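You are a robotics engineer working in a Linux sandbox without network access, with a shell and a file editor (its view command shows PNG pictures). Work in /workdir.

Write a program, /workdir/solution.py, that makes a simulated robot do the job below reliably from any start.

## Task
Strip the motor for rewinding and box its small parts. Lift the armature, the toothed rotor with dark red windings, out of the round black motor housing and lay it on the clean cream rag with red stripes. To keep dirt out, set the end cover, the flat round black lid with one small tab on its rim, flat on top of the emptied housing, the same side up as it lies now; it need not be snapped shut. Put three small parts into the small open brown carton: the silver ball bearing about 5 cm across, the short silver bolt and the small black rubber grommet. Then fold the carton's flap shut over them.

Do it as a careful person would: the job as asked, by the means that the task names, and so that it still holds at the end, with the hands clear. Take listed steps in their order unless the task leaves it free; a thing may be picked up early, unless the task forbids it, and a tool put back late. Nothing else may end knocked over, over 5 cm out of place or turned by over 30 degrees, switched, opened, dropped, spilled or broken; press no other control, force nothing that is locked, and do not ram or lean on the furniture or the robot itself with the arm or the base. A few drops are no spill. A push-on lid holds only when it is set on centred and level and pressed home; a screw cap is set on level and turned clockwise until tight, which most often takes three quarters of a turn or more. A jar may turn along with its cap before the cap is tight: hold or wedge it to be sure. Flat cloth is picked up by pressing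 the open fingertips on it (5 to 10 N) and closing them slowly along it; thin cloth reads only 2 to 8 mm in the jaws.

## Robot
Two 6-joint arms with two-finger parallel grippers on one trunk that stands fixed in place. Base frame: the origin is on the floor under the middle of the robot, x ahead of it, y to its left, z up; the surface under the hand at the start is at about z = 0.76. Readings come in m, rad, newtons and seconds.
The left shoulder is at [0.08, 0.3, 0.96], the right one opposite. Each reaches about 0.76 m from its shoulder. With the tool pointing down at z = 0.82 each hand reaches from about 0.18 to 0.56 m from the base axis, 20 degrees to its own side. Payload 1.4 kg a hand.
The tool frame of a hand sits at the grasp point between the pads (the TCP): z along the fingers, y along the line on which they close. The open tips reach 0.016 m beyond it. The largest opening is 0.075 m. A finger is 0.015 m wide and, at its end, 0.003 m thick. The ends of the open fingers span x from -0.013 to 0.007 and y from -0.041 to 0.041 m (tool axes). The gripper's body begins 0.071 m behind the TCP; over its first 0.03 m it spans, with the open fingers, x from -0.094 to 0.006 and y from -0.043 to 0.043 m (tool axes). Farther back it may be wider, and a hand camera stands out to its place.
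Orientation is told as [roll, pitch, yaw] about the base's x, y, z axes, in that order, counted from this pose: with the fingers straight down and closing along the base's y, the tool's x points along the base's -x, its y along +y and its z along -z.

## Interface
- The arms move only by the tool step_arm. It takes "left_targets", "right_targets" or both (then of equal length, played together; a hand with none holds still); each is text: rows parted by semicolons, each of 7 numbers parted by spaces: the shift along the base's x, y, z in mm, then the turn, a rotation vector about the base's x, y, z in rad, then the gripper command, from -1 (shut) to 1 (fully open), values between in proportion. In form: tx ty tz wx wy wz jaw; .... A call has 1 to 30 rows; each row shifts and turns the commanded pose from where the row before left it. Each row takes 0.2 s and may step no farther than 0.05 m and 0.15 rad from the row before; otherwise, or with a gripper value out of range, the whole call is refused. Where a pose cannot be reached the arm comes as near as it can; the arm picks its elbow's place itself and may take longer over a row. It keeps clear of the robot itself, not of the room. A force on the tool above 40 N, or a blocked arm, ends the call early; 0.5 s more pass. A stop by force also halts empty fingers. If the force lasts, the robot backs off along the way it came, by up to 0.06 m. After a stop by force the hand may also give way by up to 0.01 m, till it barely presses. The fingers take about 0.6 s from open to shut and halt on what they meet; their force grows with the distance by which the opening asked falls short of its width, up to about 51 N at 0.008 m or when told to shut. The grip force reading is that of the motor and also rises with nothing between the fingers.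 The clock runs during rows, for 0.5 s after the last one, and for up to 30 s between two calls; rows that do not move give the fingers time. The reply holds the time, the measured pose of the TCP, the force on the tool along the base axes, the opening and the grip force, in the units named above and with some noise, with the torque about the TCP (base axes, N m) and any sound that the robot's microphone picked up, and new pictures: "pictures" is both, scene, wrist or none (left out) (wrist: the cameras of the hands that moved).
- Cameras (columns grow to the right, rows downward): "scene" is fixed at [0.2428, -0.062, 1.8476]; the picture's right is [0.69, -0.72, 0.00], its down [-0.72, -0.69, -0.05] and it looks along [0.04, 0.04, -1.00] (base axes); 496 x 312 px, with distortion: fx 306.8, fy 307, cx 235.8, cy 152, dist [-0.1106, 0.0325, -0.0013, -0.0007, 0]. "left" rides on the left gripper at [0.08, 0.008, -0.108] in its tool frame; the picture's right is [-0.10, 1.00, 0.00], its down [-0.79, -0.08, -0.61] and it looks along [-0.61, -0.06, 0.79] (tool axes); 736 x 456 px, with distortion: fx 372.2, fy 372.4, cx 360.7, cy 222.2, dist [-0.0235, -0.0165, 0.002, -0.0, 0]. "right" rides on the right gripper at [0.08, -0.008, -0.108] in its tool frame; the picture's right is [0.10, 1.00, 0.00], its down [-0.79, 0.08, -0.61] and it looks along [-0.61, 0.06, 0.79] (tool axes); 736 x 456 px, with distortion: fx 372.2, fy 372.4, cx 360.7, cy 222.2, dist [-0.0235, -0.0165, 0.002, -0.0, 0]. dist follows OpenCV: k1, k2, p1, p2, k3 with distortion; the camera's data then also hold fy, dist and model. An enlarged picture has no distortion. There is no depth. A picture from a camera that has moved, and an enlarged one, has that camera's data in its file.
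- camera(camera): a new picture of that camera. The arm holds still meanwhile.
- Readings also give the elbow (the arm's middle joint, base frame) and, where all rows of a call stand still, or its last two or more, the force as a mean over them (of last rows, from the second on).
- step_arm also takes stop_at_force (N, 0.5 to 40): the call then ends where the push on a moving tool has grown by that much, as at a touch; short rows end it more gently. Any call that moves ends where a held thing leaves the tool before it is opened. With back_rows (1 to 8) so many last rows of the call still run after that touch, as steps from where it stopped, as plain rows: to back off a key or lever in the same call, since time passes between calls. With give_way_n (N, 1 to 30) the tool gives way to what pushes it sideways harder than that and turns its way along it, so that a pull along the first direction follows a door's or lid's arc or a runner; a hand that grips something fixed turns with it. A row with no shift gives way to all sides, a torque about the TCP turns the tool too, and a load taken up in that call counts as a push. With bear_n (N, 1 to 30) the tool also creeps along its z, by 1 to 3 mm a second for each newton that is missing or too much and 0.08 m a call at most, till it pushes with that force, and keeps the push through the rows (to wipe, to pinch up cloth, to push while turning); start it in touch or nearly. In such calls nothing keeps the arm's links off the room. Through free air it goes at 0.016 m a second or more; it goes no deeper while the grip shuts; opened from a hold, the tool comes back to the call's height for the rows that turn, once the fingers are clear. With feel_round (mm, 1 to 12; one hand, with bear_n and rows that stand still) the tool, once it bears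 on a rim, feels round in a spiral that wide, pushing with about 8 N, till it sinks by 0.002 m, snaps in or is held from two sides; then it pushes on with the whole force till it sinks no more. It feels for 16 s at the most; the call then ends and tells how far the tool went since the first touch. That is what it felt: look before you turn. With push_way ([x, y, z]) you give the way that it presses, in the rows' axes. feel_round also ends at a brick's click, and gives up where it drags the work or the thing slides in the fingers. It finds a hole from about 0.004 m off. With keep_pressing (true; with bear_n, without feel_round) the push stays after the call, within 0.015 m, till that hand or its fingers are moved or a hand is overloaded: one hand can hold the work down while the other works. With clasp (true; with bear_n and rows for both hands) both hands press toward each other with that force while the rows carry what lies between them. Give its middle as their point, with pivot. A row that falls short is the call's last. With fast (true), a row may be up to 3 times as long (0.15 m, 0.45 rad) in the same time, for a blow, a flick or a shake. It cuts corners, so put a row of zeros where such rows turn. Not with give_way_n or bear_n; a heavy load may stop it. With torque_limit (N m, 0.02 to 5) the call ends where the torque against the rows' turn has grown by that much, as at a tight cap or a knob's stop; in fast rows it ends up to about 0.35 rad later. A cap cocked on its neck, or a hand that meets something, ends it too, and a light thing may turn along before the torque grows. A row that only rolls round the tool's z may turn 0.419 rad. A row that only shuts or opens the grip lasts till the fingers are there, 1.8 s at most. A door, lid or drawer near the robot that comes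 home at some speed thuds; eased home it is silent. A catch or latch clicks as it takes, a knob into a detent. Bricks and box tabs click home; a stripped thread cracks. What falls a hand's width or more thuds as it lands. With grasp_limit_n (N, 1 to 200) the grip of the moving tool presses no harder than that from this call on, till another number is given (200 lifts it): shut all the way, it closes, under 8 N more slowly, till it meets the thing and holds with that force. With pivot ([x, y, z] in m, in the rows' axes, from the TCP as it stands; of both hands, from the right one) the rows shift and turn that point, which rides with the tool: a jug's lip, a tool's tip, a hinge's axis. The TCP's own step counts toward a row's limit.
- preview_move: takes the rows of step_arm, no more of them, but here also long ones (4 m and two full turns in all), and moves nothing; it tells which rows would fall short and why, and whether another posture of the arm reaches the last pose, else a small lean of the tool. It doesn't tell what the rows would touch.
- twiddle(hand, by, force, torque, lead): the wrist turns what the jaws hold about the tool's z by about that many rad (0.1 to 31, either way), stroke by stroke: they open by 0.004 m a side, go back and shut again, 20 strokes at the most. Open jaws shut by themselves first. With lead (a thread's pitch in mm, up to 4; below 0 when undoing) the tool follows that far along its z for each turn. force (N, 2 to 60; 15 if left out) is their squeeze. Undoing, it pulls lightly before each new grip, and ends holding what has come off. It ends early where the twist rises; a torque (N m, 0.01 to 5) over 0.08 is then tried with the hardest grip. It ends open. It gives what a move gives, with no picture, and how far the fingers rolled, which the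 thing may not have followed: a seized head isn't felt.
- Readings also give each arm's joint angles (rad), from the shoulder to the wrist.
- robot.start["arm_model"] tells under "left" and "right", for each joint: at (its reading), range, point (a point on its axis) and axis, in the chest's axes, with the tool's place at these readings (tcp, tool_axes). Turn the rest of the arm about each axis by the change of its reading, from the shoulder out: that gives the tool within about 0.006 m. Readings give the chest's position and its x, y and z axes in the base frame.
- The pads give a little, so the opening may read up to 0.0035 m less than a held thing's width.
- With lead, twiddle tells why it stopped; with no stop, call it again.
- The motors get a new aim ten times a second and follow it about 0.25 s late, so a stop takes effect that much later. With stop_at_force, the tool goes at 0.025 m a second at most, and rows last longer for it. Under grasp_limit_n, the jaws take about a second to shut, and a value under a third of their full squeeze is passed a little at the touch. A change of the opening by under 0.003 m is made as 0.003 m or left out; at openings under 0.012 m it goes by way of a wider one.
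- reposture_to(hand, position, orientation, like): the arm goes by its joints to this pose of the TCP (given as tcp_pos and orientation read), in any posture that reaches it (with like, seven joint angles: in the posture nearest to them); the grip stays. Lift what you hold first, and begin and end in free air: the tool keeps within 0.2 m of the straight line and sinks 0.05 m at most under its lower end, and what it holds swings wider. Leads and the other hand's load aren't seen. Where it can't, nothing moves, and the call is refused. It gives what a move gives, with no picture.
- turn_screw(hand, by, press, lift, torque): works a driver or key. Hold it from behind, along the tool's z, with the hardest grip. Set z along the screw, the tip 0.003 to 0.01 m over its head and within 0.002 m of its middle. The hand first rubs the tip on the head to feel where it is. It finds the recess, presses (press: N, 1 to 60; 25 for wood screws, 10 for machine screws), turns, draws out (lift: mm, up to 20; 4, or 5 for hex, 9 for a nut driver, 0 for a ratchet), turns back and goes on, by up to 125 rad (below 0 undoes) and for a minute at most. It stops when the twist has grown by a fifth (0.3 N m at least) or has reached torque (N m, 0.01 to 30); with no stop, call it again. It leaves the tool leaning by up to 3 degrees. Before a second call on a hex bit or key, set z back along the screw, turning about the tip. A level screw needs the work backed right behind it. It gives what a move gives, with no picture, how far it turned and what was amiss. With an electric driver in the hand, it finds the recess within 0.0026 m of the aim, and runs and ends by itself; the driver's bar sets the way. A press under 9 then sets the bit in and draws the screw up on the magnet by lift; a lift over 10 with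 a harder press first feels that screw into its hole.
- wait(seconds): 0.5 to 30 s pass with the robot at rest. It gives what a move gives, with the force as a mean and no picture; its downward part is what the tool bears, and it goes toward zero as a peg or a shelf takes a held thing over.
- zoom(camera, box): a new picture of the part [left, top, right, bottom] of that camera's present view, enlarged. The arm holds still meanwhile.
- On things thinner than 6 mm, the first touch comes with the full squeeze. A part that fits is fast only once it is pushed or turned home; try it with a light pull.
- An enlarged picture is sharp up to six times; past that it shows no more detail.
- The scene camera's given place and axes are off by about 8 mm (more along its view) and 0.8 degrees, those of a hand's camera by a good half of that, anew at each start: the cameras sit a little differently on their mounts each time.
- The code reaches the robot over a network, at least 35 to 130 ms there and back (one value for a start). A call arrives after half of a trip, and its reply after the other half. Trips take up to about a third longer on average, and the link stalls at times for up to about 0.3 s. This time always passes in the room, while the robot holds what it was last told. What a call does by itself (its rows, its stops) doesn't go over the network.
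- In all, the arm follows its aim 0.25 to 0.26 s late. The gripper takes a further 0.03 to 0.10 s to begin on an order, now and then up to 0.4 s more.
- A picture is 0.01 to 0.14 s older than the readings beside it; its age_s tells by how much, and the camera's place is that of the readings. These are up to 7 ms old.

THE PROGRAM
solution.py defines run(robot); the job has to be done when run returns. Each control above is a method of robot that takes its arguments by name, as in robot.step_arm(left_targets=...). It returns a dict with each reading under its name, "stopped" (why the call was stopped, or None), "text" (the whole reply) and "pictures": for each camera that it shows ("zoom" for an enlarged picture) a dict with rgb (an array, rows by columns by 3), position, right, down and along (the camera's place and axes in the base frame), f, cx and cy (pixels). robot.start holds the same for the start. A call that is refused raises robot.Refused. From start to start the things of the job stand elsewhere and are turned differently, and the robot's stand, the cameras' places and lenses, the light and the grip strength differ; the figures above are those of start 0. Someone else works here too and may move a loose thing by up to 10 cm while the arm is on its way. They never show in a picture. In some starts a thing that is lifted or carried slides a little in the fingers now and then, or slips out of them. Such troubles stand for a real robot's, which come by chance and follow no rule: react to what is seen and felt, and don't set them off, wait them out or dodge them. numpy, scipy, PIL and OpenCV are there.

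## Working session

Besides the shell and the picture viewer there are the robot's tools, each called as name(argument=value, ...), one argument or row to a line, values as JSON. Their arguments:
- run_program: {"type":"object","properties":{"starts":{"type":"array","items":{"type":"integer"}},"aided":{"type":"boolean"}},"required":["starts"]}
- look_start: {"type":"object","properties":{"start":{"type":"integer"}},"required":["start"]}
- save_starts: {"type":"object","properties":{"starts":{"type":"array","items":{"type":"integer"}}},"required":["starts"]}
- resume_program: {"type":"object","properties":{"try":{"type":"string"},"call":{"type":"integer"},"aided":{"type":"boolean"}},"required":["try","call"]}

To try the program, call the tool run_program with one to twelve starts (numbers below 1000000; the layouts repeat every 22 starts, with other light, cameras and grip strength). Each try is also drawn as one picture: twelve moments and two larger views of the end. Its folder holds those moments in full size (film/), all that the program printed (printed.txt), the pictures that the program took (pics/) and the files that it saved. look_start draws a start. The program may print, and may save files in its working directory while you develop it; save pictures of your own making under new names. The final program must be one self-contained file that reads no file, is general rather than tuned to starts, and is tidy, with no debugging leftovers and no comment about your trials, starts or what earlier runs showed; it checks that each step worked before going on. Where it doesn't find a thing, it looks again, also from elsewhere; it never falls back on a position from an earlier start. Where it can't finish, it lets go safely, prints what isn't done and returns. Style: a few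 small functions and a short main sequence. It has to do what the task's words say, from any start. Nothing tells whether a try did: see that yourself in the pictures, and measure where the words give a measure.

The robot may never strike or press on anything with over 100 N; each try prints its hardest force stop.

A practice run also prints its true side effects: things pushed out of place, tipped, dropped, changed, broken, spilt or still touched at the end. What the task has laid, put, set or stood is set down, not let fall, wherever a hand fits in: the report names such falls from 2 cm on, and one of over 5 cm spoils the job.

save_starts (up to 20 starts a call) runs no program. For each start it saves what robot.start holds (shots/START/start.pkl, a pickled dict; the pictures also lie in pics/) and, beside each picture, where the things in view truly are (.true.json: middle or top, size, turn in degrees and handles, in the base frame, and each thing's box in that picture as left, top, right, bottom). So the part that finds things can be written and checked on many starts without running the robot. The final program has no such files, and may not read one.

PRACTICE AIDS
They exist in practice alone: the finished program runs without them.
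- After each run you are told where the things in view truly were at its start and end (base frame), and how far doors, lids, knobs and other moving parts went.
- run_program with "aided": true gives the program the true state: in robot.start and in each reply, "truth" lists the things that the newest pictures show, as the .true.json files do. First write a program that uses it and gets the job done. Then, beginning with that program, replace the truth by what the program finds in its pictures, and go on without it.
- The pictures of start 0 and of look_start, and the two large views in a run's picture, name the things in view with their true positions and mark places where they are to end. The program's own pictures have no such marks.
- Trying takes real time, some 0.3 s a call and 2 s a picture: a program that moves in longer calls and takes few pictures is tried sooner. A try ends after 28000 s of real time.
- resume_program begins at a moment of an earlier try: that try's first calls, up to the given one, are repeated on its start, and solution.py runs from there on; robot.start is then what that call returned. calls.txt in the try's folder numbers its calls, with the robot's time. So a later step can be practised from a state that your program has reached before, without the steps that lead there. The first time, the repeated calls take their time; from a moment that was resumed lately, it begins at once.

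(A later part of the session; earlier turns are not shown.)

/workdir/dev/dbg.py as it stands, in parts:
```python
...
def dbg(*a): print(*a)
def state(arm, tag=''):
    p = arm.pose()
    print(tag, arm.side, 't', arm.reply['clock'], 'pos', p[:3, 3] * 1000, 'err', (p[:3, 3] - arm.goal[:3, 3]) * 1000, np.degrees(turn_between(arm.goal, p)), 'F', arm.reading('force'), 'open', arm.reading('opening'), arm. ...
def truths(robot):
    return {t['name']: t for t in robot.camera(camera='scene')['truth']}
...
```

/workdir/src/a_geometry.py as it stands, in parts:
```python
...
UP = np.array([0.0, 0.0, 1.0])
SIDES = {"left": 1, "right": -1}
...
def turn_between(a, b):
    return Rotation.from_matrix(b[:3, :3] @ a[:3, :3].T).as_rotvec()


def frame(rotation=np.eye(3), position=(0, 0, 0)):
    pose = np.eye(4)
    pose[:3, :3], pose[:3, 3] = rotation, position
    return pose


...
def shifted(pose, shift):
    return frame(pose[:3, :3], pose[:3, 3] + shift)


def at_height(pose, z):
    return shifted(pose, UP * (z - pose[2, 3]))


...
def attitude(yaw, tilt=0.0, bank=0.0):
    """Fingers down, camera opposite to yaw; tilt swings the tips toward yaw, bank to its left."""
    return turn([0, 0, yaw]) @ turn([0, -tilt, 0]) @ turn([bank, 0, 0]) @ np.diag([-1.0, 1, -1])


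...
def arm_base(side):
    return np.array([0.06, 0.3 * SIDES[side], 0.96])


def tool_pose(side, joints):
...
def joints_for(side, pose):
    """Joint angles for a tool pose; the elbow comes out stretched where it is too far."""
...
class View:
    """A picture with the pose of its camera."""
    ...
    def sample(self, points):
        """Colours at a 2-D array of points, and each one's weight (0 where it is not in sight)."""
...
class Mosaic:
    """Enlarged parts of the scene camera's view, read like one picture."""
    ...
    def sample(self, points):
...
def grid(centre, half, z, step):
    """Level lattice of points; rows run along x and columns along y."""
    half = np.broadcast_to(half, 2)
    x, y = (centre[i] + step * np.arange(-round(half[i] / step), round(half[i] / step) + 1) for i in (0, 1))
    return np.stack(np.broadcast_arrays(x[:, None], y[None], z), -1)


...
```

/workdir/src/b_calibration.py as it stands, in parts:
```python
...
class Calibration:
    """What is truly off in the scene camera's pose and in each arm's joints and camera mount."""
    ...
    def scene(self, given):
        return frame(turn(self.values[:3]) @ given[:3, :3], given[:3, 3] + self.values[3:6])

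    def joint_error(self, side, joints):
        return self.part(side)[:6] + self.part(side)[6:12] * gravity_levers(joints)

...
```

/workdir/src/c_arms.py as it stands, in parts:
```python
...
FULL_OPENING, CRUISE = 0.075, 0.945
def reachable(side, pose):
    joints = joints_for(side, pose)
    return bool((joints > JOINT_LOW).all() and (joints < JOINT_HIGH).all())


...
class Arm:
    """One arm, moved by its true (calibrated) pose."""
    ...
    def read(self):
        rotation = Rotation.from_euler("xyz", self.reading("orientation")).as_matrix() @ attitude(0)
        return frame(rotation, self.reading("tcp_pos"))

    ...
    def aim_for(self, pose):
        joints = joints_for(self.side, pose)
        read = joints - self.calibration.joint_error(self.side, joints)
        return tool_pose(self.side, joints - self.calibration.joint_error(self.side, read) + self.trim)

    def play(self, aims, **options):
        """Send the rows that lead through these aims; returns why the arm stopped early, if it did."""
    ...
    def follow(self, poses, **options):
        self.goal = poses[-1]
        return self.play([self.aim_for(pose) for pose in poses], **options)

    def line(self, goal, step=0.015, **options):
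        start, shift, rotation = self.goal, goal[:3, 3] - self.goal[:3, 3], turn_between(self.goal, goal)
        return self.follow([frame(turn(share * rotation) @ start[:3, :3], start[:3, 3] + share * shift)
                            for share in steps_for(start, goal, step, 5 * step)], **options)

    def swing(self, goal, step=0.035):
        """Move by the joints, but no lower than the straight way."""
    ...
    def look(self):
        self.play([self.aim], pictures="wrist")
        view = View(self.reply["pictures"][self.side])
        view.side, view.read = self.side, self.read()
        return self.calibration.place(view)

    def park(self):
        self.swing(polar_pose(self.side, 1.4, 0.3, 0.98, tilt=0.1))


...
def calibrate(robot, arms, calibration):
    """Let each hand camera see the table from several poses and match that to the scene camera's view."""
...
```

```bash
cd /workdir; cat src/c_arms.py; cat dev/dbg.py dev/mk.sh dev/e3.py dev/truth.py dev/mont.py
```

```text
# ---------------------------------------------------------------- arms

FULL_OPENING, CRUISE = 0.075, 0.945


def reachable(side, pose):
    joints = joints_for(side, pose)
    return bool((joints > JOINT_LOW).all() and (joints < JOINT_HIGH).all())


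def polar_pose(side, swivel, radius, z, yaw=0.0, tilt=0.0):
    """A pose by its bearing from the shoulder; angles are mirrored for the right arm."""
    swivel, yaw = swivel * SIDES[side], yaw * SIDES[side]
    return at_height(frame(attitude(swivel + yaw, tilt), arm_base(side) + radius * heading(swivel)), z)


def steps_for(a, b, step, angle):
    """Shares of the way from a to b, eased at both ends."""
    count = max(np.linalg.norm(b[:3, 3] - a[:3, 3]) / step, np.linalg.norm(turn_between(a, b)) / angle, 1e-3)
    shares = np.linspace(0, 1, int(np.ceil(1.25 * count)) + 1)[1:]
    return shares - 0.25 * np.sin(2 * np.pi * shares) / (2 * np.pi)


class Arm:
    """One arm, moved by its true (calibrated) pose."""

    def __init__(self, robot, side, calibration):
        self.robot, self.side, self.calibration = robot, side, calibration
        self.reply, self.width = robot.start, FULL_OPENING
        self.aim, self.trim = self.read(), np.zeros(6)
        self.goal = self.pose()
        self.outline = None

    def reading(self, name):
        return self.reply[f"{self.side}_{name}"]

    def read(self):
        rotation = Rotation.from_euler("xyz", self.reading("orientation")).as_matrix() @ attitude(0)
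        return frame(rotation, self.reading("tcp_pos"))

    def pose(self):
        return self.calibration.tool(self.side, self.read())

    def aim_for(self, pose):
        joints = joints_for(self.side, pose)
        read = joints - self.calibration.joint_error(self.side, joints)
        return tool_pose(self.side, joints - self.calibration.joint_error(self.side, read) + self.trim)

    def play(self, aims, **options):
        """Send the rows that lead through these aims; returns why the arm stopped early, if it did."""
        rows = []
        for aim in aims:
            shift, rotation = aim[:3, 3] - self.aim[:3, 3], turn_between(self.aim, aim)
            count = int(max(np.linalg.norm(shift) / 0.049, np.linalg.norm(rotation) / 0.149)) + 1
            numbers = [*shift * 1000 / count, *rotation / count, np.clip(2 * self.width / FULL_OPENING - 1, -1, 1)]
            rows += [" ".join(f"{number:.5f}" for number in numbers)] * count
            self.aim = aim
        for first in range(0, len(rows), 30):
            self.reply = self.robot.step_arm(**{f"{self.side}_targets": ";".join(rows[first:first + 30])}, **options)
            if self.reply["stopped"]:
                self.aim, self.goal, self.trim = self.read(), self.pose(), np.zeros(6)
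                return self.reply["stopped"]
        return None

    def follow(self, poses, **options):
        self.goal = poses[-1]
        return self.play([self.aim_for(pose) for pose in poses], **options)

    def line(self, goal, step=0.015, **options):
        start, shift, rotation = self.goal, goal[:3, 3] - self.goal[:3, 3], turn_between(self.goal, goal)
        return self.follow([frame(turn(share * rotation) @ start[:3, :3], start[:3, 3] + share * shift)
                            for share in steps_for(start, goal, step, 5 * step)], **options)

    def swing(self, goal, step=0.035):
        """Move by the joints, but no lower than the straight way."""
        start, a, b = self.goal, joints_for(self.side, self.goal), joints_for(self.side, goal)
        self.trim = np.zeros(6)
        path = []
        for share in steps_for(start, goal, step, 3.5 * step):
            pose = tool_pose(self.side, a + share * (b - a))
            path.append(at_height(pose, max(pose[2, 3], start[2, 3] + share * (goal[2, 3] - start[2, 3]))))
        return self.follow(path)

    def settle(self, tolerance=0.001, rounds=6):
        """Trim the aim against sag and friction until the hand is at its goal."""
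        for _ in range(rounds):
            pose = self.pose()
            miss = np.linalg.norm(pose[:3, 3] - self.goal[:3, 3])
            dbg(self.side, 'settle', (pose[:3, 3] - self.goal[:3, 3]) * 1000, np.degrees(turn_between(self.goal, pose)), self.trim * 1000)
            if miss < tolerance and np.linalg.norm(turn_between(pose, self.goal)) < 10 * tolerance:
                break
            error = joints_for(self.side, self.goal) - joints_for(self.side, pose)
            self.trim = np.clip(self.trim + error, -0.06, 0.06)
            if self.follow([self.goal]):
                break

    def jaws(self, width, **options):
        self.width = width
        self.play([self.aim] * 3, **options)
        return self.reading("opening")

    def look(self):
        self.play([self.aim], pictures="wrist")
        view = View(self.reply["pictures"][self.side])
        view.side, view.read = self.side, self.read()
        return self.calibration.place(view)

    def park(self):
        self.swing(polar_pose(self.side, 1.4, 0.3, 0.98, tilt=0.1))


def survey(robot, calibration, middle=BENCH_MIDDLE, half=BENCH_HALF, magnify=4):
    """Enlarged scene pictures that cover a stretch of the table."""
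    whole = View(robot.start["pictures"]["scene"])
    whole.pose = calibration.scene(whole.given)
    size = np.array(whole.free.shape[::-1])
    pixels = np.concatenate([whole.project(grid(middle, half, z, 0.01)).reshape(-1, 2) for z in (TABLE, middle[2])])
    pixels = pixels[((pixels > 0) & (pixels < size)).all(1)]
    if not len(pixels):
        return Mosaic([whole])
    tile, low, high = size // magnify, pixels.min(0), pixels.max(0)
    counts = np.ceil((high - low - tile) / (0.85 * tile)).clip(0).astype(int) + 1
    lefts, tops = (np.linspace(low[i], high[i] - tile[i], counts[i]) if counts[i] > 1
                   else [(low[i] + high[i] - tile[i]) / 2] for i in (0, 1))
    views = []
    for corner in (np.clip([left, top], 0, size - tile).astype(int) for left in lefts for top in tops):
        if ((pixels > corner + 0.05 * tile) & (pixels < corner + 0.95 * tile)).all(1).any():
            view = View(robot.zoom(camera="scene", box=[*map(int, corner), *map(int, corner + tile)])["pictures"]["zoom"])
            view.pose = whole.pose
            views.append(view)
    return Mosaic(views or [whole])


SIGHTINGS = [(0.3, 0.30, 0.0, 0.0), (0.0, 0.40, -1.2, 0.1), (-0.7, 0.38, -1.2, 0.1), (-0.8, 0.32, 0.2, 0.3),
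             (-0.6, 0.50, 0.0, 0.4), (-0.3, 0.27, 0.0, 0.0), (-0.4, 0.36, 1.3, 0.2), (-0.2, 0.42, 0.9, 0.1),
             (-0.05, 0.30, -0.5, 0.35)]


def calibrate(robot, arms, calibration):
    """Let each hand camera see the table from several poses and match that to the scene camera's view."""
    for arm in arms:
        arm.line(at_height(arm.goal, 0.96))
        arm.park()
    mosaic, views, tips = survey(robot, calibration), [], {}
    for arm in arms:
        own = []
        for swivel, radius, yaw, tilt in SIGHTINGS:
            arm.swing(polar_pose(arm.side, swivel, radius, 0.95, yaw, tilt))
            own.append(arm.look())
        arm.park()
        bright, arm.outline = hand_outline(own)
        tips[arm.side] = own[0], fingertip_rays(own[0], bright)
        for view in own:
            view.free = 1 - cv2.dilate(arm.outline.astype(np.uint8), np.ones((5, 5)))
        views += own
    for step, reach, bare_only in ((0.002, 0.07, False), (0.001, 0.006, True)):
        chart = table_chart(mosaic, step, bare_only)
        matched = [view for view in views if match_table(view, mosaic, chart, reach)]
        if min(sum(view.side == side for view in matched) for side in SIDES) < 4:
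            raise Trouble("the hand cameras' pictures could not be matched to the table")
        misfit = calibration.fit(mosaic.views[0].given, matched, tips)
        for view in mosaic.views:
            view.pose = mosaic.pose = calibration.scene(view.given)
        for view in views:
            calibration.place(view)
    dbg('calibrated', len(matched), misfit, np.degrees(calibration.part('left')[:12]), np.degrees(calibration.part('right')[:12]), calibration.part('left')[15:] * 1000, calibration.part('right')[15:] * 1000)
    for arm in arms:
        arm.goal = calibration.tool(arm.side, arm.aim)
    return mosaic


import pickle
np.set_printoptions(precision=2, suppress=True, linewidth=200)
def dbg(*a): print(*a)
def state(arm, tag=''):
    p = arm.pose()
    print(tag, arm.side, 't', arm.reply['clock'], 'pos', p[:3, 3] * 1000, 'err', (p[:3, 3] - arm.goal[:3, 3]) * 1000, np.degrees(turn_between(arm.goal, p)), 'F', arm.reading('force'), 'open', arm.reading('opening'), arm.reading('grip_force'), arm.reply['stopped'], [l for l in arm.reply['text'].split('\n') if 'sound' in l or 'hear' in l])
def truths(robot):
    return {t['name']: t for t in robot.camera(camera='scene')['truth']}
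def show(robot, *names):
    t = truths(robot)
    for n in names: print('   TRUTH', n, {k: v for k, v in t.get(n, {}).items() if k in ('centre', 'yaw', 'tilt', 'now', 'foot_top_z')})
    return t
def zoom_at(arm, X, w=120):
    v = arm.look(); u, y = v.project(np.array(X, float)); h = w * 456 / 736
    u = np.clip(u, w, 736 - w); y = np.clip(y, h, 456 - h)
    arm.robot.zoom(camera=arm.side, box=[int(u - w), int(y - h), int(u + w), int(y + h)])
#!/bin/bash
cd /workdir; cat src/a_*.py src/b_*.py src/c_*.py dev/dbg.py "$@" > solution.py; python3 -c "import ast;ast.parse(open('solution.py').read())"
def down_to(arm, goal, hover=0.02):
    arm.swing(at_height(goal, max(goal[2,3]+0.1, 0.9)))
    arm.line(shifted(goal, UP*hover)); arm.settle(); state(arm,'hover')
    arm.line(goal, 0.006); state(arm,'down')
def run(robot):
    cal = Calibration(); L, R = arms = [Arm(robot, s, cal) for s in SIDES]
    calibrate(robot, arms, cal)
    pickle.dump((cal.values, L.aim, R.aim), open('cal.pkl','wb'))
    T = truths(robot)
    a = np.array(T['motor armature']['centre'])
    R.swing(frame(attitude(1.0, 0.9), [0.36, -0.02, 0.95]))
    L.jaws(0.05)
    g = frame(attitude(0), [a[0], a[1], 0.808+0.016])
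    down_to(L, g, 0.03); zoom_at(L, g[:3,3]); zoom_at(R, a+[0,0,0.03], 70)
    L.jaws(0); state(L,'grip')
    for dz in (0.01,0.03,0.07):
        L.line(shifted(g, UP*dz), 0.005); state(L,'lift'); show(robot,'motor armature','motor housing')
    L.line(shifted(g, UP*0.13)); zoom_at(R, a+[0,0,0.12], 80); zoom_at(R, a, 80)
    rag = np.array(T['clean cream rag']['centre'])
    p = frame(attitude(0), [rag[0], rag[1], g[2,3]-0.002])
    down_to(L, p); show(robot,'motor armature')
    L.line(shifted(p,-UP*0.003)); state(L,'down'); show(robot,'motor armature')
    L.jaws(0.05); show(robot,'motor armature'); L.line(at_height(p,0.93)); show(robot,'motor armature'); zoom_at(L, rag+[0,0,0.03])
    c = T['motor end cover']; d = np.radians(c['yaw']+90); mid = np.array(c['centre'])-0.0115*heading(d)
    L.jaws(0.042)
    g = frame(attitude(d, 0.25), mid+0.061*heading(d)); g = at_height(g, 0.766+0.016)
    print(reachable('left',g), joints_for('left',g))
    down_to(L, g, 0.03); zoom_at(L, g[:3,3]); zoom_at(R, g[:3,3], 90)
    L.jaws(0); state(L,'grip'); show(robot,'motor end cover')
    L.line(shifted(g, UP*0.08), 0.008); state(L,'lift'); show(robot,'motor end cover'); zoom_at(R, mid+[0,0,0.08], 120)
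    robot.wait(seconds=5); show(robot,'motor end cover')
    p = shifted(g, np.array([a[0]-mid[0], a[1]-mid[1], 0.046]))
    L.line(shifted(p,UP*0.03)); L.line(shifted(p,UP*0.012)); L.settle(); show(robot,'motor end cover')
    L.line(shifted(p,-UP*0.001),0.004); state(L,'down'); show(robot,'motor end cover')
    L.jaws(0.04); show(robot,'motor end cover'); L.line(at_height(p,0.93)); show(robot,'motor end cover'); zoom_at(R, a+[0,0,0.02], 80)
    L.park()
    # grommet with the right hand, let go from high
    c = np.array(T['rubber grommet']['centre']); R.jaws(0.045)
    g = frame(attitude(0.9, 0.2), [c[0], c[1], 0.770+0.016]); down_to(R, g, 0.03)
    R.jaws(0, grasp_limit_n=15); state(R,'grip'); R.line(at_height(g,0.94))
    k = T['small open carton']; c=np.array(k['centre'])
    R.swing(frame(attitude(np.radians(k['yaw']),0.35),[c[0],c[1],0.94])); R.line(at_height(R.goal,0.86)); R.settle(); R.jaws(0.034); state(R,'drop'); R.line(at_height(R.goal,0.95))
    show(robot,'rubber grommet'); R.park(); print(' '*1200)
import json,pickle,glob
def truth(s):
    out={}
    for c in ['scene','left','right']:
        for t in json.load(open(f'/workdir/shots/{s}/pics/000_{c}.true.json'))['things']:
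            out.setdefault(t['name'],t)
    return out
def start(s): return pickle.load(open(f'/workdir/shots/{s}/start.pkl','rb'))
import sys,numpy as np
from PIL import Image, ImageDraw
def mont(fs,cols=2,w=736,out='/workdir/tmp/a.png'):
    h=int(w*456/736); ims=[]
    for f in fs:
        im=(Image.open(f).convert('RGB') if isinstance(f,str) else Image.fromarray(f)).resize((w,h),Image.LANCZOS)
        if isinstance(f,str): ImageDraw.Draw(im).text((4,4),f.split('/')[-1],fill=(255,255,0))
        ims.append(np.array(im))
    while len(ims)%cols: ims.append(ims[0]*0)
    Image.fromarray(np.vstack([np.hstack(ims[i:i+cols]) for i in range(0,len(ims),cols)])).save(out)
if __name__=='__main__':
    mont(sys.argv[3:],int(sys.argv[1]),int(sys.argv[2]))
```

View /workdir/start0/pics/000_scene.png

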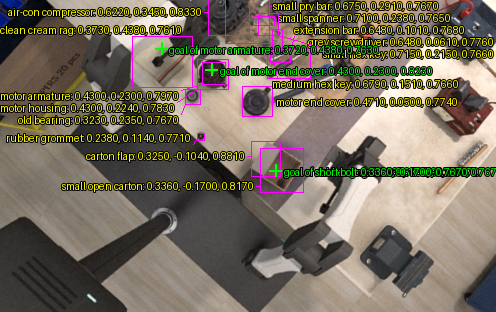

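```bash
cd /workdir; ls runs/009_start0 runs/009_start0/pics | head -80; head -c 6000 runs/009_start0/printed.txt; cat shots/0/pics/000_scene.true.json | head -c 5000
```

```text
runs/009_start0:
cal.pkl
calls.txt
film
film.png
pics
printed.txt
solution.py

runs/009_start0/pics:
000_left.json
000_left.png
000_right.json
000_right.png
000_scene.json
000_scene.png
007_zoom.json
007_zoom.png
008_zoom.json
008_zoom.png
009_zoom.json
009_zoom.png
010_zoom.json
010_zoom.png
011_zoom.json
011_zoom.png
012_zoom.json
012_zoom.png
013_zoom.json
013_zoom.png
014_zoom.json
014_zoom.png
015_zoom.json
015_zoom.png
016_zoom.json
016_zoom.png
017_zoom.json
017_zoom.png
018_zoom.json
018_zoom.png
019_zoom.json
019_zoom.png
020_zoom.json
020_zoom.png
021_zoom.json
021_zoom.png
022_zoom.json
022_zoom.png
023_zoom.json
023_zoom.png
024_zoom.json
024_zoom.png
025_zoom.json
025_zoom.png
027_left.json
027_left.png
030_left.json
030_left.png
033_left.json
033_left.png
035_left.json
035_left.png
038_left.json
038_left.png
040_left.json
040_left.png
043_left.json
043_left.png
045_left.json
045_left.png
048_left.json
048_left.png
052_right.json
052_right.png
055_right.json
055_right.png
057_right.json
057_right.png
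060_right.json
060_right.png
calibrated 18 0.5540504955593695 [-1.19 -0.91  0.47  0.91 -0.07  1.2   0.    0.39  0.44  0.28 -0.07 -0.  ] [-0.59 -0.8   0.24  3.95 -1.91 -4.61 -0.    0.74  0.48  1.37  0.09 -0.  ] [-2.   -0.88 -3.29] [3.29 6.03 3.34]
left settle [ 1.17 -0.99  6.49] [-0.54 -0.84 -0.23] [0. 0. 0. 0. 0. 0.]
left settle [-1.72  0.16 -2.53] [-0.11  0.54  0.01] [-0.47 17.94 -0.21 -1.8   6.89 -4.44]
left settle [-1.41  0.46 -1.83] [ 0.12  0.43 -0.11] [-1.51 12.68 -3.74 -1.95 10.28 -5.36]
left settle [-0.93  0.25 -1.75] [0.13 0.31 0.24] [-1.47  8.48 -5.79 -3.44  9.38 -7.2 ]
left settle [ 1.83 -0.31 -1.2 ] [ 0.03 -0.26  0.18] [-1.58  4.5  -7.44 -3.6   8.03 -3.19]
left settle [ 0.15 -0.07 -1.97] [0.14 0.03 0.18] [-1.4   0.21 -4.49  2.05  6.76  0.07]
hover left t 113.6 pos [429.07 230.35 852.45] err [-0.93  0.35 -1.55] [0.13 0.26 0.01] F [-1.4, 0.6, -1.1] open 0.05 0.1 None []
down left t 115.6 pos [431.95 230.09 831.92] err [1.95 0.09 7.92] [-0.07 -0.95  0.  ] F [3.2, -0.3, 2.5] open 0.05 0.0 None []
grip left t 119.0 pos [432.18 226.71 831.4 ] err [ 2.18 -3.29  7.4 ] [-0.82 -0.96 -0.12] F [-2.9, 0.5, 0.8] open 0.0257 51.2 None []
lift left t 120.1 pos [430.69 227.03 832.12] err [ 0.69 -2.97 -1.88] [-0.88 -0.68 -0.12] F [-3.6, 0.8, -4.1] open 0.0255 51.1 None []
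   TRUTH motor armature {'centre': [0.43, 0.232, 0.797], 'yaw': -89.0, 'tilt': 1, 'foot_top_z': [0.763, 0.831]}
   TRUTH motor housing {'centre': [0.43, 0.226, 0.783], 'yaw': -90.0, 'tilt': 0, 'foot_top_z': [0.76, 0.806]}
lift left t 121.9 pos [429.25 228.56 847.17] err [0. 0. 0.] [0. 0. 0.] F [3.4, -0.1, -0.4] open 0.0 38.9 stopped in row 5 (left hand): the held thing left the tool; the commanded pose is now the measured one []
   TRUTH motor armature {'centre': [0.426, 0.233, 0.797], 'yaw': -89.0, 'tilt': 2, 'foot_top_z': [0.763, 0.831]}
   TRUTH motor housing {'centre': [0.427, 0.227, 0.783], 'yaw': -89.0, 'tilt': 0, 'foot_top_z': [0.76, 0.806]}
lift left t 125.0 pos [428.47 228.87 886.91] err [-1.53 -1.13 -7.09] [-0.06  1.17  0.01] F [-0.4, 0.2, -1.6] open 0.0 39.3 None []
   TRUTH motor armature {'centre': [0.427, 0.233, 0.797], 'yaw': -89.0, 'tilt': 0, 'foot_top_z': [0.764, 0.83]}
   TRUTH motor housing {'centre': [0.427, 0.227, 0.783], 'yaw': -89.0, 'tilt': 0, 'foot_top_z': [0.76, 0.806]}
left settle [2.48 1.29 4.43] [ 0.64 -0.64  0.13] [0. 0. 0. 0. 0. 0.]
left settle [-0.28 -0.23 -0.87] [-0.13  0.13 -0.22] [ 1.7   9.95  5.59 -1.07 -6.35  3.96]
hover left t 133.4 pos [372.72 437.77 841.13] err [-0.28 -0.23 -0.87] [-0.13  0.13 -0.22] F [-1.9, -1.1, 0.9] open 0.0 39.5 None []
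down left t 135.0 pos [372.4  437.71 822.66] err [-0.6  -0.29  0.66] [-0.13  0.35 -0.22] F [-1.0, -0.9, 1.2] open 0.0 39.0 None []
   TRUTH motor armature {'centre': [0.427, 0.233, 0.797], 'yaw': -89.0, 'tilt': 0, 'foot_top_z': [0.764, 0.83]}
down left t 135.9 pos [372.23 437.91 818.1 ] err [-0.77 -0.09 -0.9 ] [-0.24  0.41 -0.11] F [3.8, 1.2, 0.5] open 0.0 39.5 None []
   TRUTH motor armature {'centre': [0.427, 0.233, 0.797], 'yaw': -89.0, 'tilt': 0, 'foot_top_z': [0.764, 0.83]}
   TRUTH motor armature {'centre': [0.427, 0.233, 0.797], 'yaw': -89.0, 'tilt': 0, 'foot_top_z': [0.764, 0.83]}
   TRUTH motor armature {'centre': [0.427, 0.233, 0.797], 'yaw': -89.0, 'tilt': 0, 'foot_top_z': [0.764, 0.83]}
True [-0.5   1.15  0.83  0.94  0.12 -0.48]
left settle [ 0.16 -0.45  2.65] [-0.43 -0.03 -0.42] [0. 0. 0. 0. 0. 0.]
left settle [ 0.66 -0.15  2.54] [-0.19 -0.26 -0.25] [-1.44  6.49 -2.42  0.76  8.05 -7.18]
left settle [ 0.29 -0.76  0.9 ] [0.03 0.14 0.44] [ -2.06  13.41  -6.15   3.69   9.99 -11.88]
left settle [-0.1   0.45 -3.78] [0.3  0.15 0.46] [ -1.29   4.17  15.61 -12.22   8.84  -3.4 ]
left settle [-0.59  1.36 -5.26] [0.29 0.32 0.17] [ -0.85  -4.98  18.73 -11.87   3.64   4.09]
left settle [-1.39  0.68 -4.25] [0.35 0.44 0.01] [ -1.99 -12.93  13.7   -6.4    1.44   5.48]
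hover left t 153.2 pos [519.52  50.87 810.94] err [-0.98  0.87 -1.06] [0.35 0.32 0.01] F [-2.2, 2.0, -1.9] open 0.0425 0.0 None []
down left t 155.2 pos [523.    49.63 790.22] err [ 2.5  -0.37  8.22] [-0.29 -0.78 -0.17] F [8.0, -4.1, -0.1] open 0.0425 0.1 None []
grip left t 158.5 pos [523.67  48.23 788.78] err [ 3.17 -1.77  6.78] [-0.5  -1.07 -0.18] F [5.2, -3.8, -0.1] open 0.0 39.4 None []
   TRUTH motor end cover {'centre': [0.47, 0.057, 0.774], 'yaw': -80.0, 'tilt': 0, 'foot_top_z': [0.76, 0.789]}
lift left t 161.8 pos [523.34  48.5  875.2 ] err [ 2.84 -1.5  13.2 ] [-0.82 -1.64 -0.28] F [-7.6, 3.8, -1.0] open 0.0 38.8 None []
   TRUTH motor end cover {'centre': [0.467, 0.058, 0.774], 'yaw': -79.0, 'tilt': 0, 'foot_top_z': [0.76, 0.789]}
   TRUTH motor end cover {'centre': [0.467, 0.058, 0.774], 'yaw': -79.0, 'tilt': 0, 'foot_top_z': [0.76, 0.789]}
left settle [ 2.09 -1.14  9.02] [ 0.08 -1.29 -0.42] [ -1.32 -21.35  13.71  -7.61  -0.4    6.01]
left settle [-1.15 -0.29  0.1 ] [ 0.17  0.02 -0.16] [ 2.44  1.68 11.27 -5.92 -4.32  1.25]
left settle [-1.43  0.11 -1.07] [ 0.16  0.19 -0.04] [ 4.63  5.25  5.76 -4.67 -6.91 -0.02]
left settle [ 0.47  0.46 -0.5 ] [ 0.17 -0.04  0.01] [ 5.81  5.9   0.4  -3.62 -9.23 -0.18]
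   TRUTH motor end cover {'centre': [0.467, 0.058, 0.774], 'yaw': -79.0, 'tilt': 0, 'foot_top_z': [0.76, 0.789]}
down left t 177.2 pos [494.08 230.3  830.8 ] err [3.08 0.3  3.8 ] [ 0.07 -0.44  0.04] F [0.8, 0.0, 1.5] open 0.0 39.4 None []
   TRUTH motor end cover {'centre': [0.467, 0.058, 0.774], 'yaw': -79.0, 'tilt': 0, 'foot_top_z': [0.76, 0.789]}
   TRUTH motor end cover {'centre': [0.467, 0.058, 0.774], 'yaw': -79.0, 'tilt': 0, 'foot_top_z': [0.76, 0.789]}
   TRUTH motor end cover {'centre': [0.467, 0.058, 0.774], 'yaw': -79.0, 'tilt': 0, 'foot_top_z': [0.76, 0.789]}
right settle [-0.26  2.17  4.51] [ 0.43  0.21 -0.42] [0. 0. 0. 0. 0. 0.]
right settle [ 0.03 -0.15 -0.61] [ 0.05 -0.2  -0.41] [  0.08   3.95  11.66 -10.55  -4.76  -8.36]
hover right t 193.2 pos [238.03 113.85 815.39] err [ 0.03 -0.15 -0.61] [ 0.05 -0.2  -0.41] F [-2.9, -4.0, 2.2] open 0.0451 0.0 None []
down right t 195.2 pos [237.64 114.5  786.0{"time_s": 0.0, "things": [{"name": "motor armature", "centre": [0.43, 0.23, 0.797], "size": [0.08, 0.08, 0.066], "yaw": -90.0, "tilt": 0, "foot_top_z": [0.764, 0.83], "box": [202, 62, 225, 84]}, {"name": "clean cream rag", "centre": [0.373, 0.438, 0.761], "corners": [[0.473, 0.345, 0.762], [0.465, 0.542, 0.761], [0.266, 0.535, 0.761], [0.275, 0.338, 0.761]], "top_z": 0.763, "own_corners": [[0.266, 0.535, 0.761], [0.275, 0.338, 0.761], [0.473, 0.345, 0.762], [0.465, 0.542, 0.761]], "lies_open": 1.0, "box": [132, 36, 192, 87]}, {"name": "motor end cover", "centre": [0.471, 0.05, 0.774], "size": [0.097, 0.12, 0.029], "yaw": -90.0, "tilt": 0, "foot_top_z": [0.76, 0.789], "box": [242, 86, 272, 116]}, {"name": "motor housing", "centre": [0.43, 0.224, 0.783], "size": [0.108, 0.113, 0.046], "yaw": -90.0, "tilt": 0, "foot_top_z": [0.76, 0.806], "box": [197, 59, 228, 89]},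 {"name": "old bearing", "centre": [0.323, 0.235, 0.767], "size": [0.052, 0.052, 0.015], "yaw": 167.0, "tilt": 0, "foot_top_z": [0.76, 0.775], "box": [185, 89, 200, 104]}, {"name": "small open carton", "centre": [0.336, -0.17, 0.817], "size": [0.11, 0.085, 0.115], "yaw": 10.0, "tilt": 0, "foot_top_z": [0.76, 0.875], "box": [260, 148, 303, 192]}, {"name": "rubber grommet", "centre": [0.238, 0.114, 0.771], "size": [0.026, 0.026, 0.022], "yaw": -132.0, "tilt": 0, "foot_top_z": [0.76, 0.782], "box": [197, 133, 204, 140]}, {"name": "short bolt", "centre": [0.324, 0.165, 0.764], "size": [0.018, 0.011, 0.009], "yaw": -77.0, "tilt": 8, "foot_top_z": [0.758, 0.77]}, {"name": "carton flap", "centre": [0.325, -0.104, 0.881], "moves": "turns", "axis": [0.99, 0.17, 0.0], "pivot": [0.329, -0.128, 0.876], "now": 11.7, "shut_open": [180.0, 0.0], "box": [251, 141, 280, 176]}, {"name": "air-con compressor", "centre": [0.622, 0.345, 0.833], "size": [0.108, 0.139, 0.14], "yaw": -90.0, "tilt": 0, "foot_top_z": [0.763, 0.903], "box": [208, -8, 249, 35]}, {"name": "small pry bar", "centre": [0.675, 0.291, 0.767], "size": [0.246, 0.016, 0.009], "yaw": 4.0, "tilt": 0, "foot_top_z": [0.763, 0.772], "box": [225, -8, 269, 43]}, {"name": "grey screwdriver", "centre": [0.648, 0.061, 0.776], "size": [0.178, 0.03, 0.026], "yaw": -13.0, "tilt": 0, "foot_top_z": [0.763, 0.789], "box": [267, 48, 310, 78]}, {"name": "extension bar", "centre": [0.648, 0.101, 0.768], "size": [0.077, 0.013, 0.011], "yaw": -22.0, "tilt": 2, "foot_top_z": [0.761, 0.775], "box": [270, 51, 290, 62]}, {"name": "small spanner", "centre": [0.71, 0.238, 0.765], "size": [0.079, 0.019, 0.004], "yaw": -30.0, "tilt": 0, "foot_top_z": [0.763, 0.767], "box": [253, 16, 274, 25]}, {"name": "small hex key", "centre": [0.715, 0.215, 0.766], "size":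 [0.099, 0.024, 0.005], "yaw": -92.0, "tilt": 14, "foot_top_z": [0.758, 0.774], "box": [258, 13, 278, 35]}, {"name": "medium hex key", "centre": [0.679, 0.151, 0.766], "size": [0.09, 0.025, 0.006], "yaw": -160.0, "tilt": 0, "foot_top_z": [0.763, 0.769], "box": [272, 29, 282, 53]}]}
```

```bash
cd /workdir; cat runs/009_start0/pics/007_zoom.json; echo; cat runs/009_start0/pics/027_left.json; echo; cat runs/009_start0/pics/000_scene.json; echo; sed -n 1,12p runs/009_start0/calls.txt | cut -c1-220; sed -n 76,100p runs/009_start0/calls.txt | cut -c1-200; ls runs/009_start0/pics | tail -50 | grep png | tr '\n' ' '
```

```text
{"position": [0.2428, -0.062, 1.8476], "right": [0.6897, -0.7241, 0.0], "down": [-0.7231, -0.6886, -0.0546], "along": [0.0395, 0.0377, -0.9985], "f": 1122.0, "cx": 609.6, "cy": 583.6, "age_s": 0.042}
{"position": [0.2652, 0.3724, 1.0581], "right": [-0.2006, 0.9797, -0.0024], "down": [0.7726, 0.1597, 0.6146], "along": [0.6024, 0.1215, -0.7889], "f": 372.2, "cx": 360.7, "cy": 222.2, "fy": 372.4, "dist": [-0.0235, -0.0165, 0.002, -0.0, 0], "model": "radial", "age_s": 0.037}
{"position": [0.2428, -0.062, 1.8476], "right": [0.6897, -0.7241, 0.0], "down": [-0.7231, -0.6886, -0.0546], "along": [0.0395, 0.0377, -0.9985], "f": 306.8, "cx": 235.8, "cy": 152.0, "fy": 307.0, "dist": [-0.1106, 0.0325, -0.0013, -0.0007, 0], "model": "radial", "age_s": 0.051}
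1 2.0 s step_arm
2 5.6 s step_arm
3 7.6 s step_arm
4 11.1 s step_arm
5 11.2 s zoom
6 11.3 s zoom
7 11.4 s zoom
8 11.5 s zoom
9 11.5 s zoom
10 11.6 s zoom
11 11.7 s zoom
12 11.8 s zoom
76 117.3 s step_arm
77 117.3 s zoom
78 119.0 s step_arm
79 120.1 s step_arm
80 120.2 s camera
81 121.9 s step_arm
82 122.0 s camera
83 125.0 s step_arm
84 125.0 s camera
85 126.6 s step_arm
86 127.4 s step_arm
87 127.5 s zoom
88 128.3 s step_arm
89 128.4 s zoom
90 130.6 s step_arm
91 132.6 s step_arm
92 133.4 s step_arm
93 135.0 s step_arm
94 135.1 s camera
95 135.9 s step_arm
96 135.9 s camera
97 137.5 s step_arm
98 137.6 s camera
99 140.2 s step_arm
100 140.3 s camera
104_zoom.png 105_right.png 106_zoom.png 112_scene.png 114_scene.png 116_scene.png 118_scene.png 119_left.png 120_zoom.png 132_left.png 133_zoom.png 134_right.png 136_zoom.png 138_scene.png 140_scene.png 141_right.png 142_zoom.png 144_scene.png 150_scene.png 152_scene.png 154_scene.png 156_scene.png 157_right.png 158_zoom.png 174_scene.png 
```

```bash
cd /workdir; cat > dev/off.py <<'EOF'
import sys,json,glob,pickle,numpy as np,cv2
from PIL import Image
src=''.join(open(f).read() for f in sorted(glob.glob('/workdir/src/[a-z]_*.py')))
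exec(src+open('/workdir/dev/dbg.py').read(),globals())
def load(p):
    p=p[:-4] if p.endswith('.png') else p
    d=json.load(open(p+'.json')); d['rgb']=np.array(Image.open(p+'.png').convert('RGB')); return View(d)
def save(im,p='/workdir/tmp/a.png'): Image.fromarray(np.clip(im,0,255).astype(np.uint8)).save(p)
def topview(im): return im[::-1,::-1]
EOF
cat > tmp/g.py <<'EOF'
exec(open('/workdir/dev/off.py').read())
R='/workdir/runs/009_start0/'
cal=Calibration(); cal.values=pickle.load(open(R+'cal.pkl','rb'))[0]
print(cal.values[:6]*1000)
vs=[load(R+'pics/%03d_zoom'%i) for i in range(7,26)]
for v in vs: v.pose=cal.scene(v.given)
m=Mosaic(vs)
ims=[]
for c,z in (((0.43,0.23),0.83),((0.323,0.235),0.775),((0.238,0.114),0.782),((0.4595,0.05),0.789),((0.336,-0.17),0.875),((0.324,0.165),0.765)):
    im,_=m.sample(grid(c,0.07,z,0.00035)); im=im.copy()
    cv2.drawMarker(im,(200,200),(0,255,0),cv2.MARKER_CROSS,14,1); ims.append(topview(im))
save(np.vstack([np.hstack(ims[:3]),np.hstack(ims[3:])]))
EOF
python3 tmp/g.py
```

```text
[  1.91  20.68 -40.4   -0.8   -2.47  16.81]
```

View /workdir/tmp/a.png

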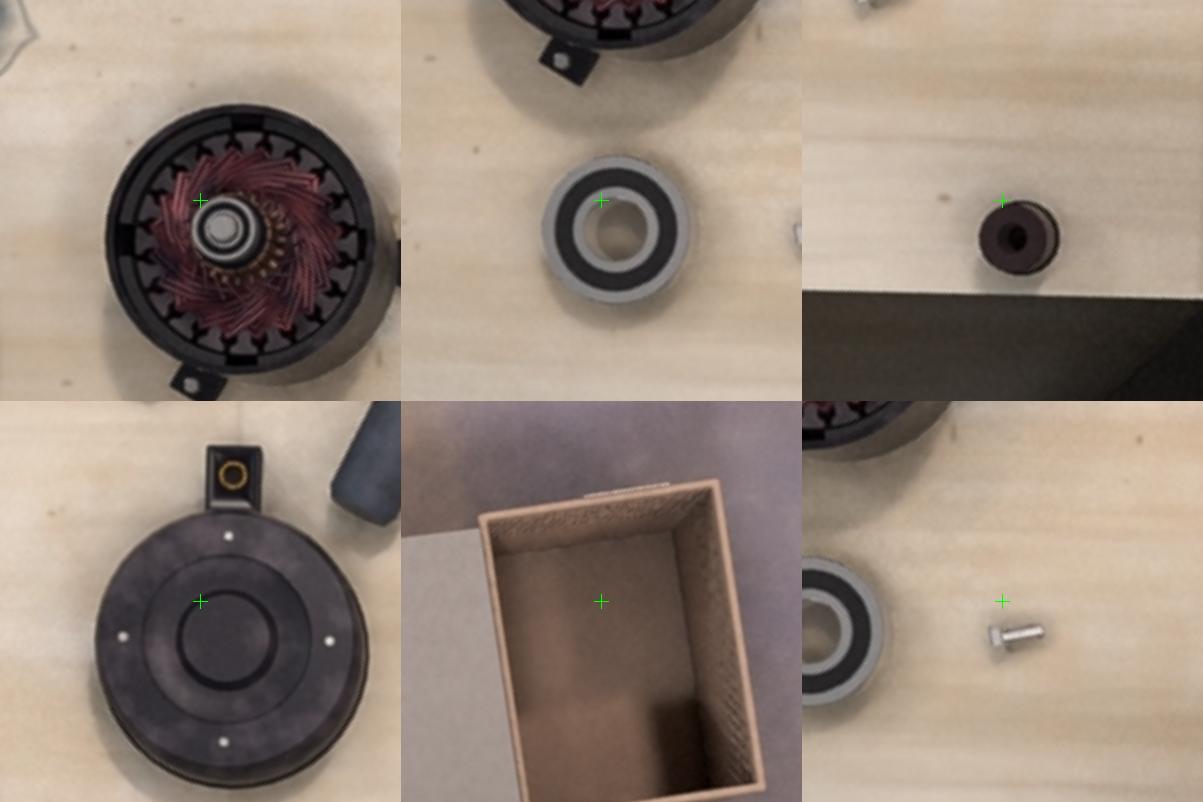

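```bash
cd /workdir; python3 - <<'EOF'
s=open('src/c_arms.py').read()
s=s.replace('''FULL_OPENING, CRUISE = 0.075, 0.945
''','''FULL_OPENING, CRUISE = 0.075, 0.945
FRICTION = np.array([0.0033, 0.012, 0.006, 0.0045, 0.0033, 0.004])
DEAD_BAND = 0.0012
''')
s=s.replace('''        self.aim, self.trim = self.read(), np.zeros(6)
        self.goal = self.pose()
''','''        self.aim, self.goal = self.read(), self.pose()
        self.trim, self.way = np.zeros(6), np.zeros(6)
''')
a=s.index('    def aim_for'); b=s.index('    def play')
s=s[:a]+'''    def aim_for(self, joints):
        """What to command for true joint angles: ahead by the friction, the way each joint is going."""
        read = joints - self.calibration.joint_error(self.side, joints)
        read = joints - self.calibration.joint_error(self.side, read)
        return tool_pose(self.side, read + self.trim + self.way * FRICTION)

'''+s[b:]
a=s.index('    def follow'); b=s.index('    def line')
s=s[:a]+'''    def follow(self, poses, **options):
        joints, aims = joints_for(self.side, self.pose()), []
        for pose in poses:
            wanted = joints_for(self.side, pose)
            moves = np.abs(wanted - joints) > DEAD_BAND
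            self.way, joints = np.where(moves, np.sign(wanted - joints), self.way), np.where(moves, wanted, joints)
            aims.append(self.aim_for(wanted))
        self.goal = poses[-1]
        return self.play(aims, **options)

'''+s[b:]
s=s.replace('''        self.trim = np.zeros(6)
        path = []''','''        path = []''')
a=s.index('    def settle'); b=s.index('    def jaws')
s=s[:a]+'''    def learn(self):
        """Take the present miss, in free air, into the trim."""
        error = joints_for(self.side, self.goal) - joints_for(self.side, self.pose())
        dbg(self.side, 'learn', (self.pose()[:3, 3] - self.goal[:3, 3]) * 1000, 'e', error * 1000, 'trim', self.trim * 1000, self.way)
        self.trim = np.clip(self.trim + error * (np.abs(error) > DEAD_BAND), -0.08, 0.08)

    def settle(self, tolerance=0.001, rounds=5):
        for _ in range(rounds):
            pose = self.pose()
            miss = np.linalg.norm(pose[:3, 3] - self.goal[:3, 3])
            if miss < tolerance and np.linalg.norm(turn_between(pose, self.goal)) < 8 * tolerance:
                break
            self.learn()
            if self.follow([self.goal]):
                break

'''+s[b:]
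s=s.replace("self.aim, self.goal, self.trim = self.read(), self.pose(), np.zeros(6)","self.aim, self.goal, self.trim, self.way = self.read(), self.pose(), np.zeros(6), np.zeros(6)")
open('src/c_arms.py','w').write(s)
EOF
cat > dev/e5.py <<'EOF'
def run(robot):
    cal = Calibration(); L, R = arms = [Arm(robot, s, cal) for s in SIDES]
    mosaic = calibrate(robot, arms, cal)
    T = truths(robot); looks = []
    def visit(arm, name, top, hover, dyaw=0.0, test=False):
        if name not in T: return
        c = np.array(T[name]['centre']); d = c - arm_base(arm.side); b = np.arctan2(d[1], d[0])
        for tilt in (0.0, 0.15, 0.3, 0.45, 0.6):
            g = frame(attitude(b + dyaw, tilt), [c[0], c[1], top + hover])
            if reachable(arm.side, g) and reachable(arm.side, at_height(g, 0.945)): break
        else: return
        arm.swing(at_height(g, 0.945)); arm.line(g); arm.settle(); state(arm, name)
        looks.append((name, arm.look()))
        if test:
            arm.line(shifted(g, -UP * 0.02), 0.008); arm.learn(); arm.line(shifted(g, -UP * 0.028), 0.004); state(arm, 'down')
        arm.line(at_height(g, 0.945))
    visit(L, 'clean cream rag', 0.763, 0.17)
    visit(L, 'motor armature', 0.83, 0.07, test=True)
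    visit(L, 'motor end cover', 0.789, 0.09, test=True)
    visit(L, 'old bearing', 0.775, 0.08, 0.8)
    visit(L, 'short bolt', 0.77, 0.08, -0.5)
    visit(L, 'rubber grommet', 0.782, 0.08)
    L.park()
    visit(R, 'small open carton', 0.875, 0.07)
    visit(R, 'rubber grommet', 0.782, 0.1)
    visit(R, 'short bolt', 0.77, 0.11)
    pack = lambda v: {k: getattr(v, k) for k in ('rgb', 'given', 'pose', 'lens', 'dist')}
    pickle.dump(dict(cal=cal.values, T=T, mosaic=[pack(v) for v in mosaic.views], looks=[(n, v.side, v.read, pack(v)) for n, v in looks], outline={a.side: a.outline for a in arms}), open('data.pkl', 'wb'))
    print(' ' * 1200)
EOF
dev/mk.sh dev/e5.py
```

```text
(no output)
```

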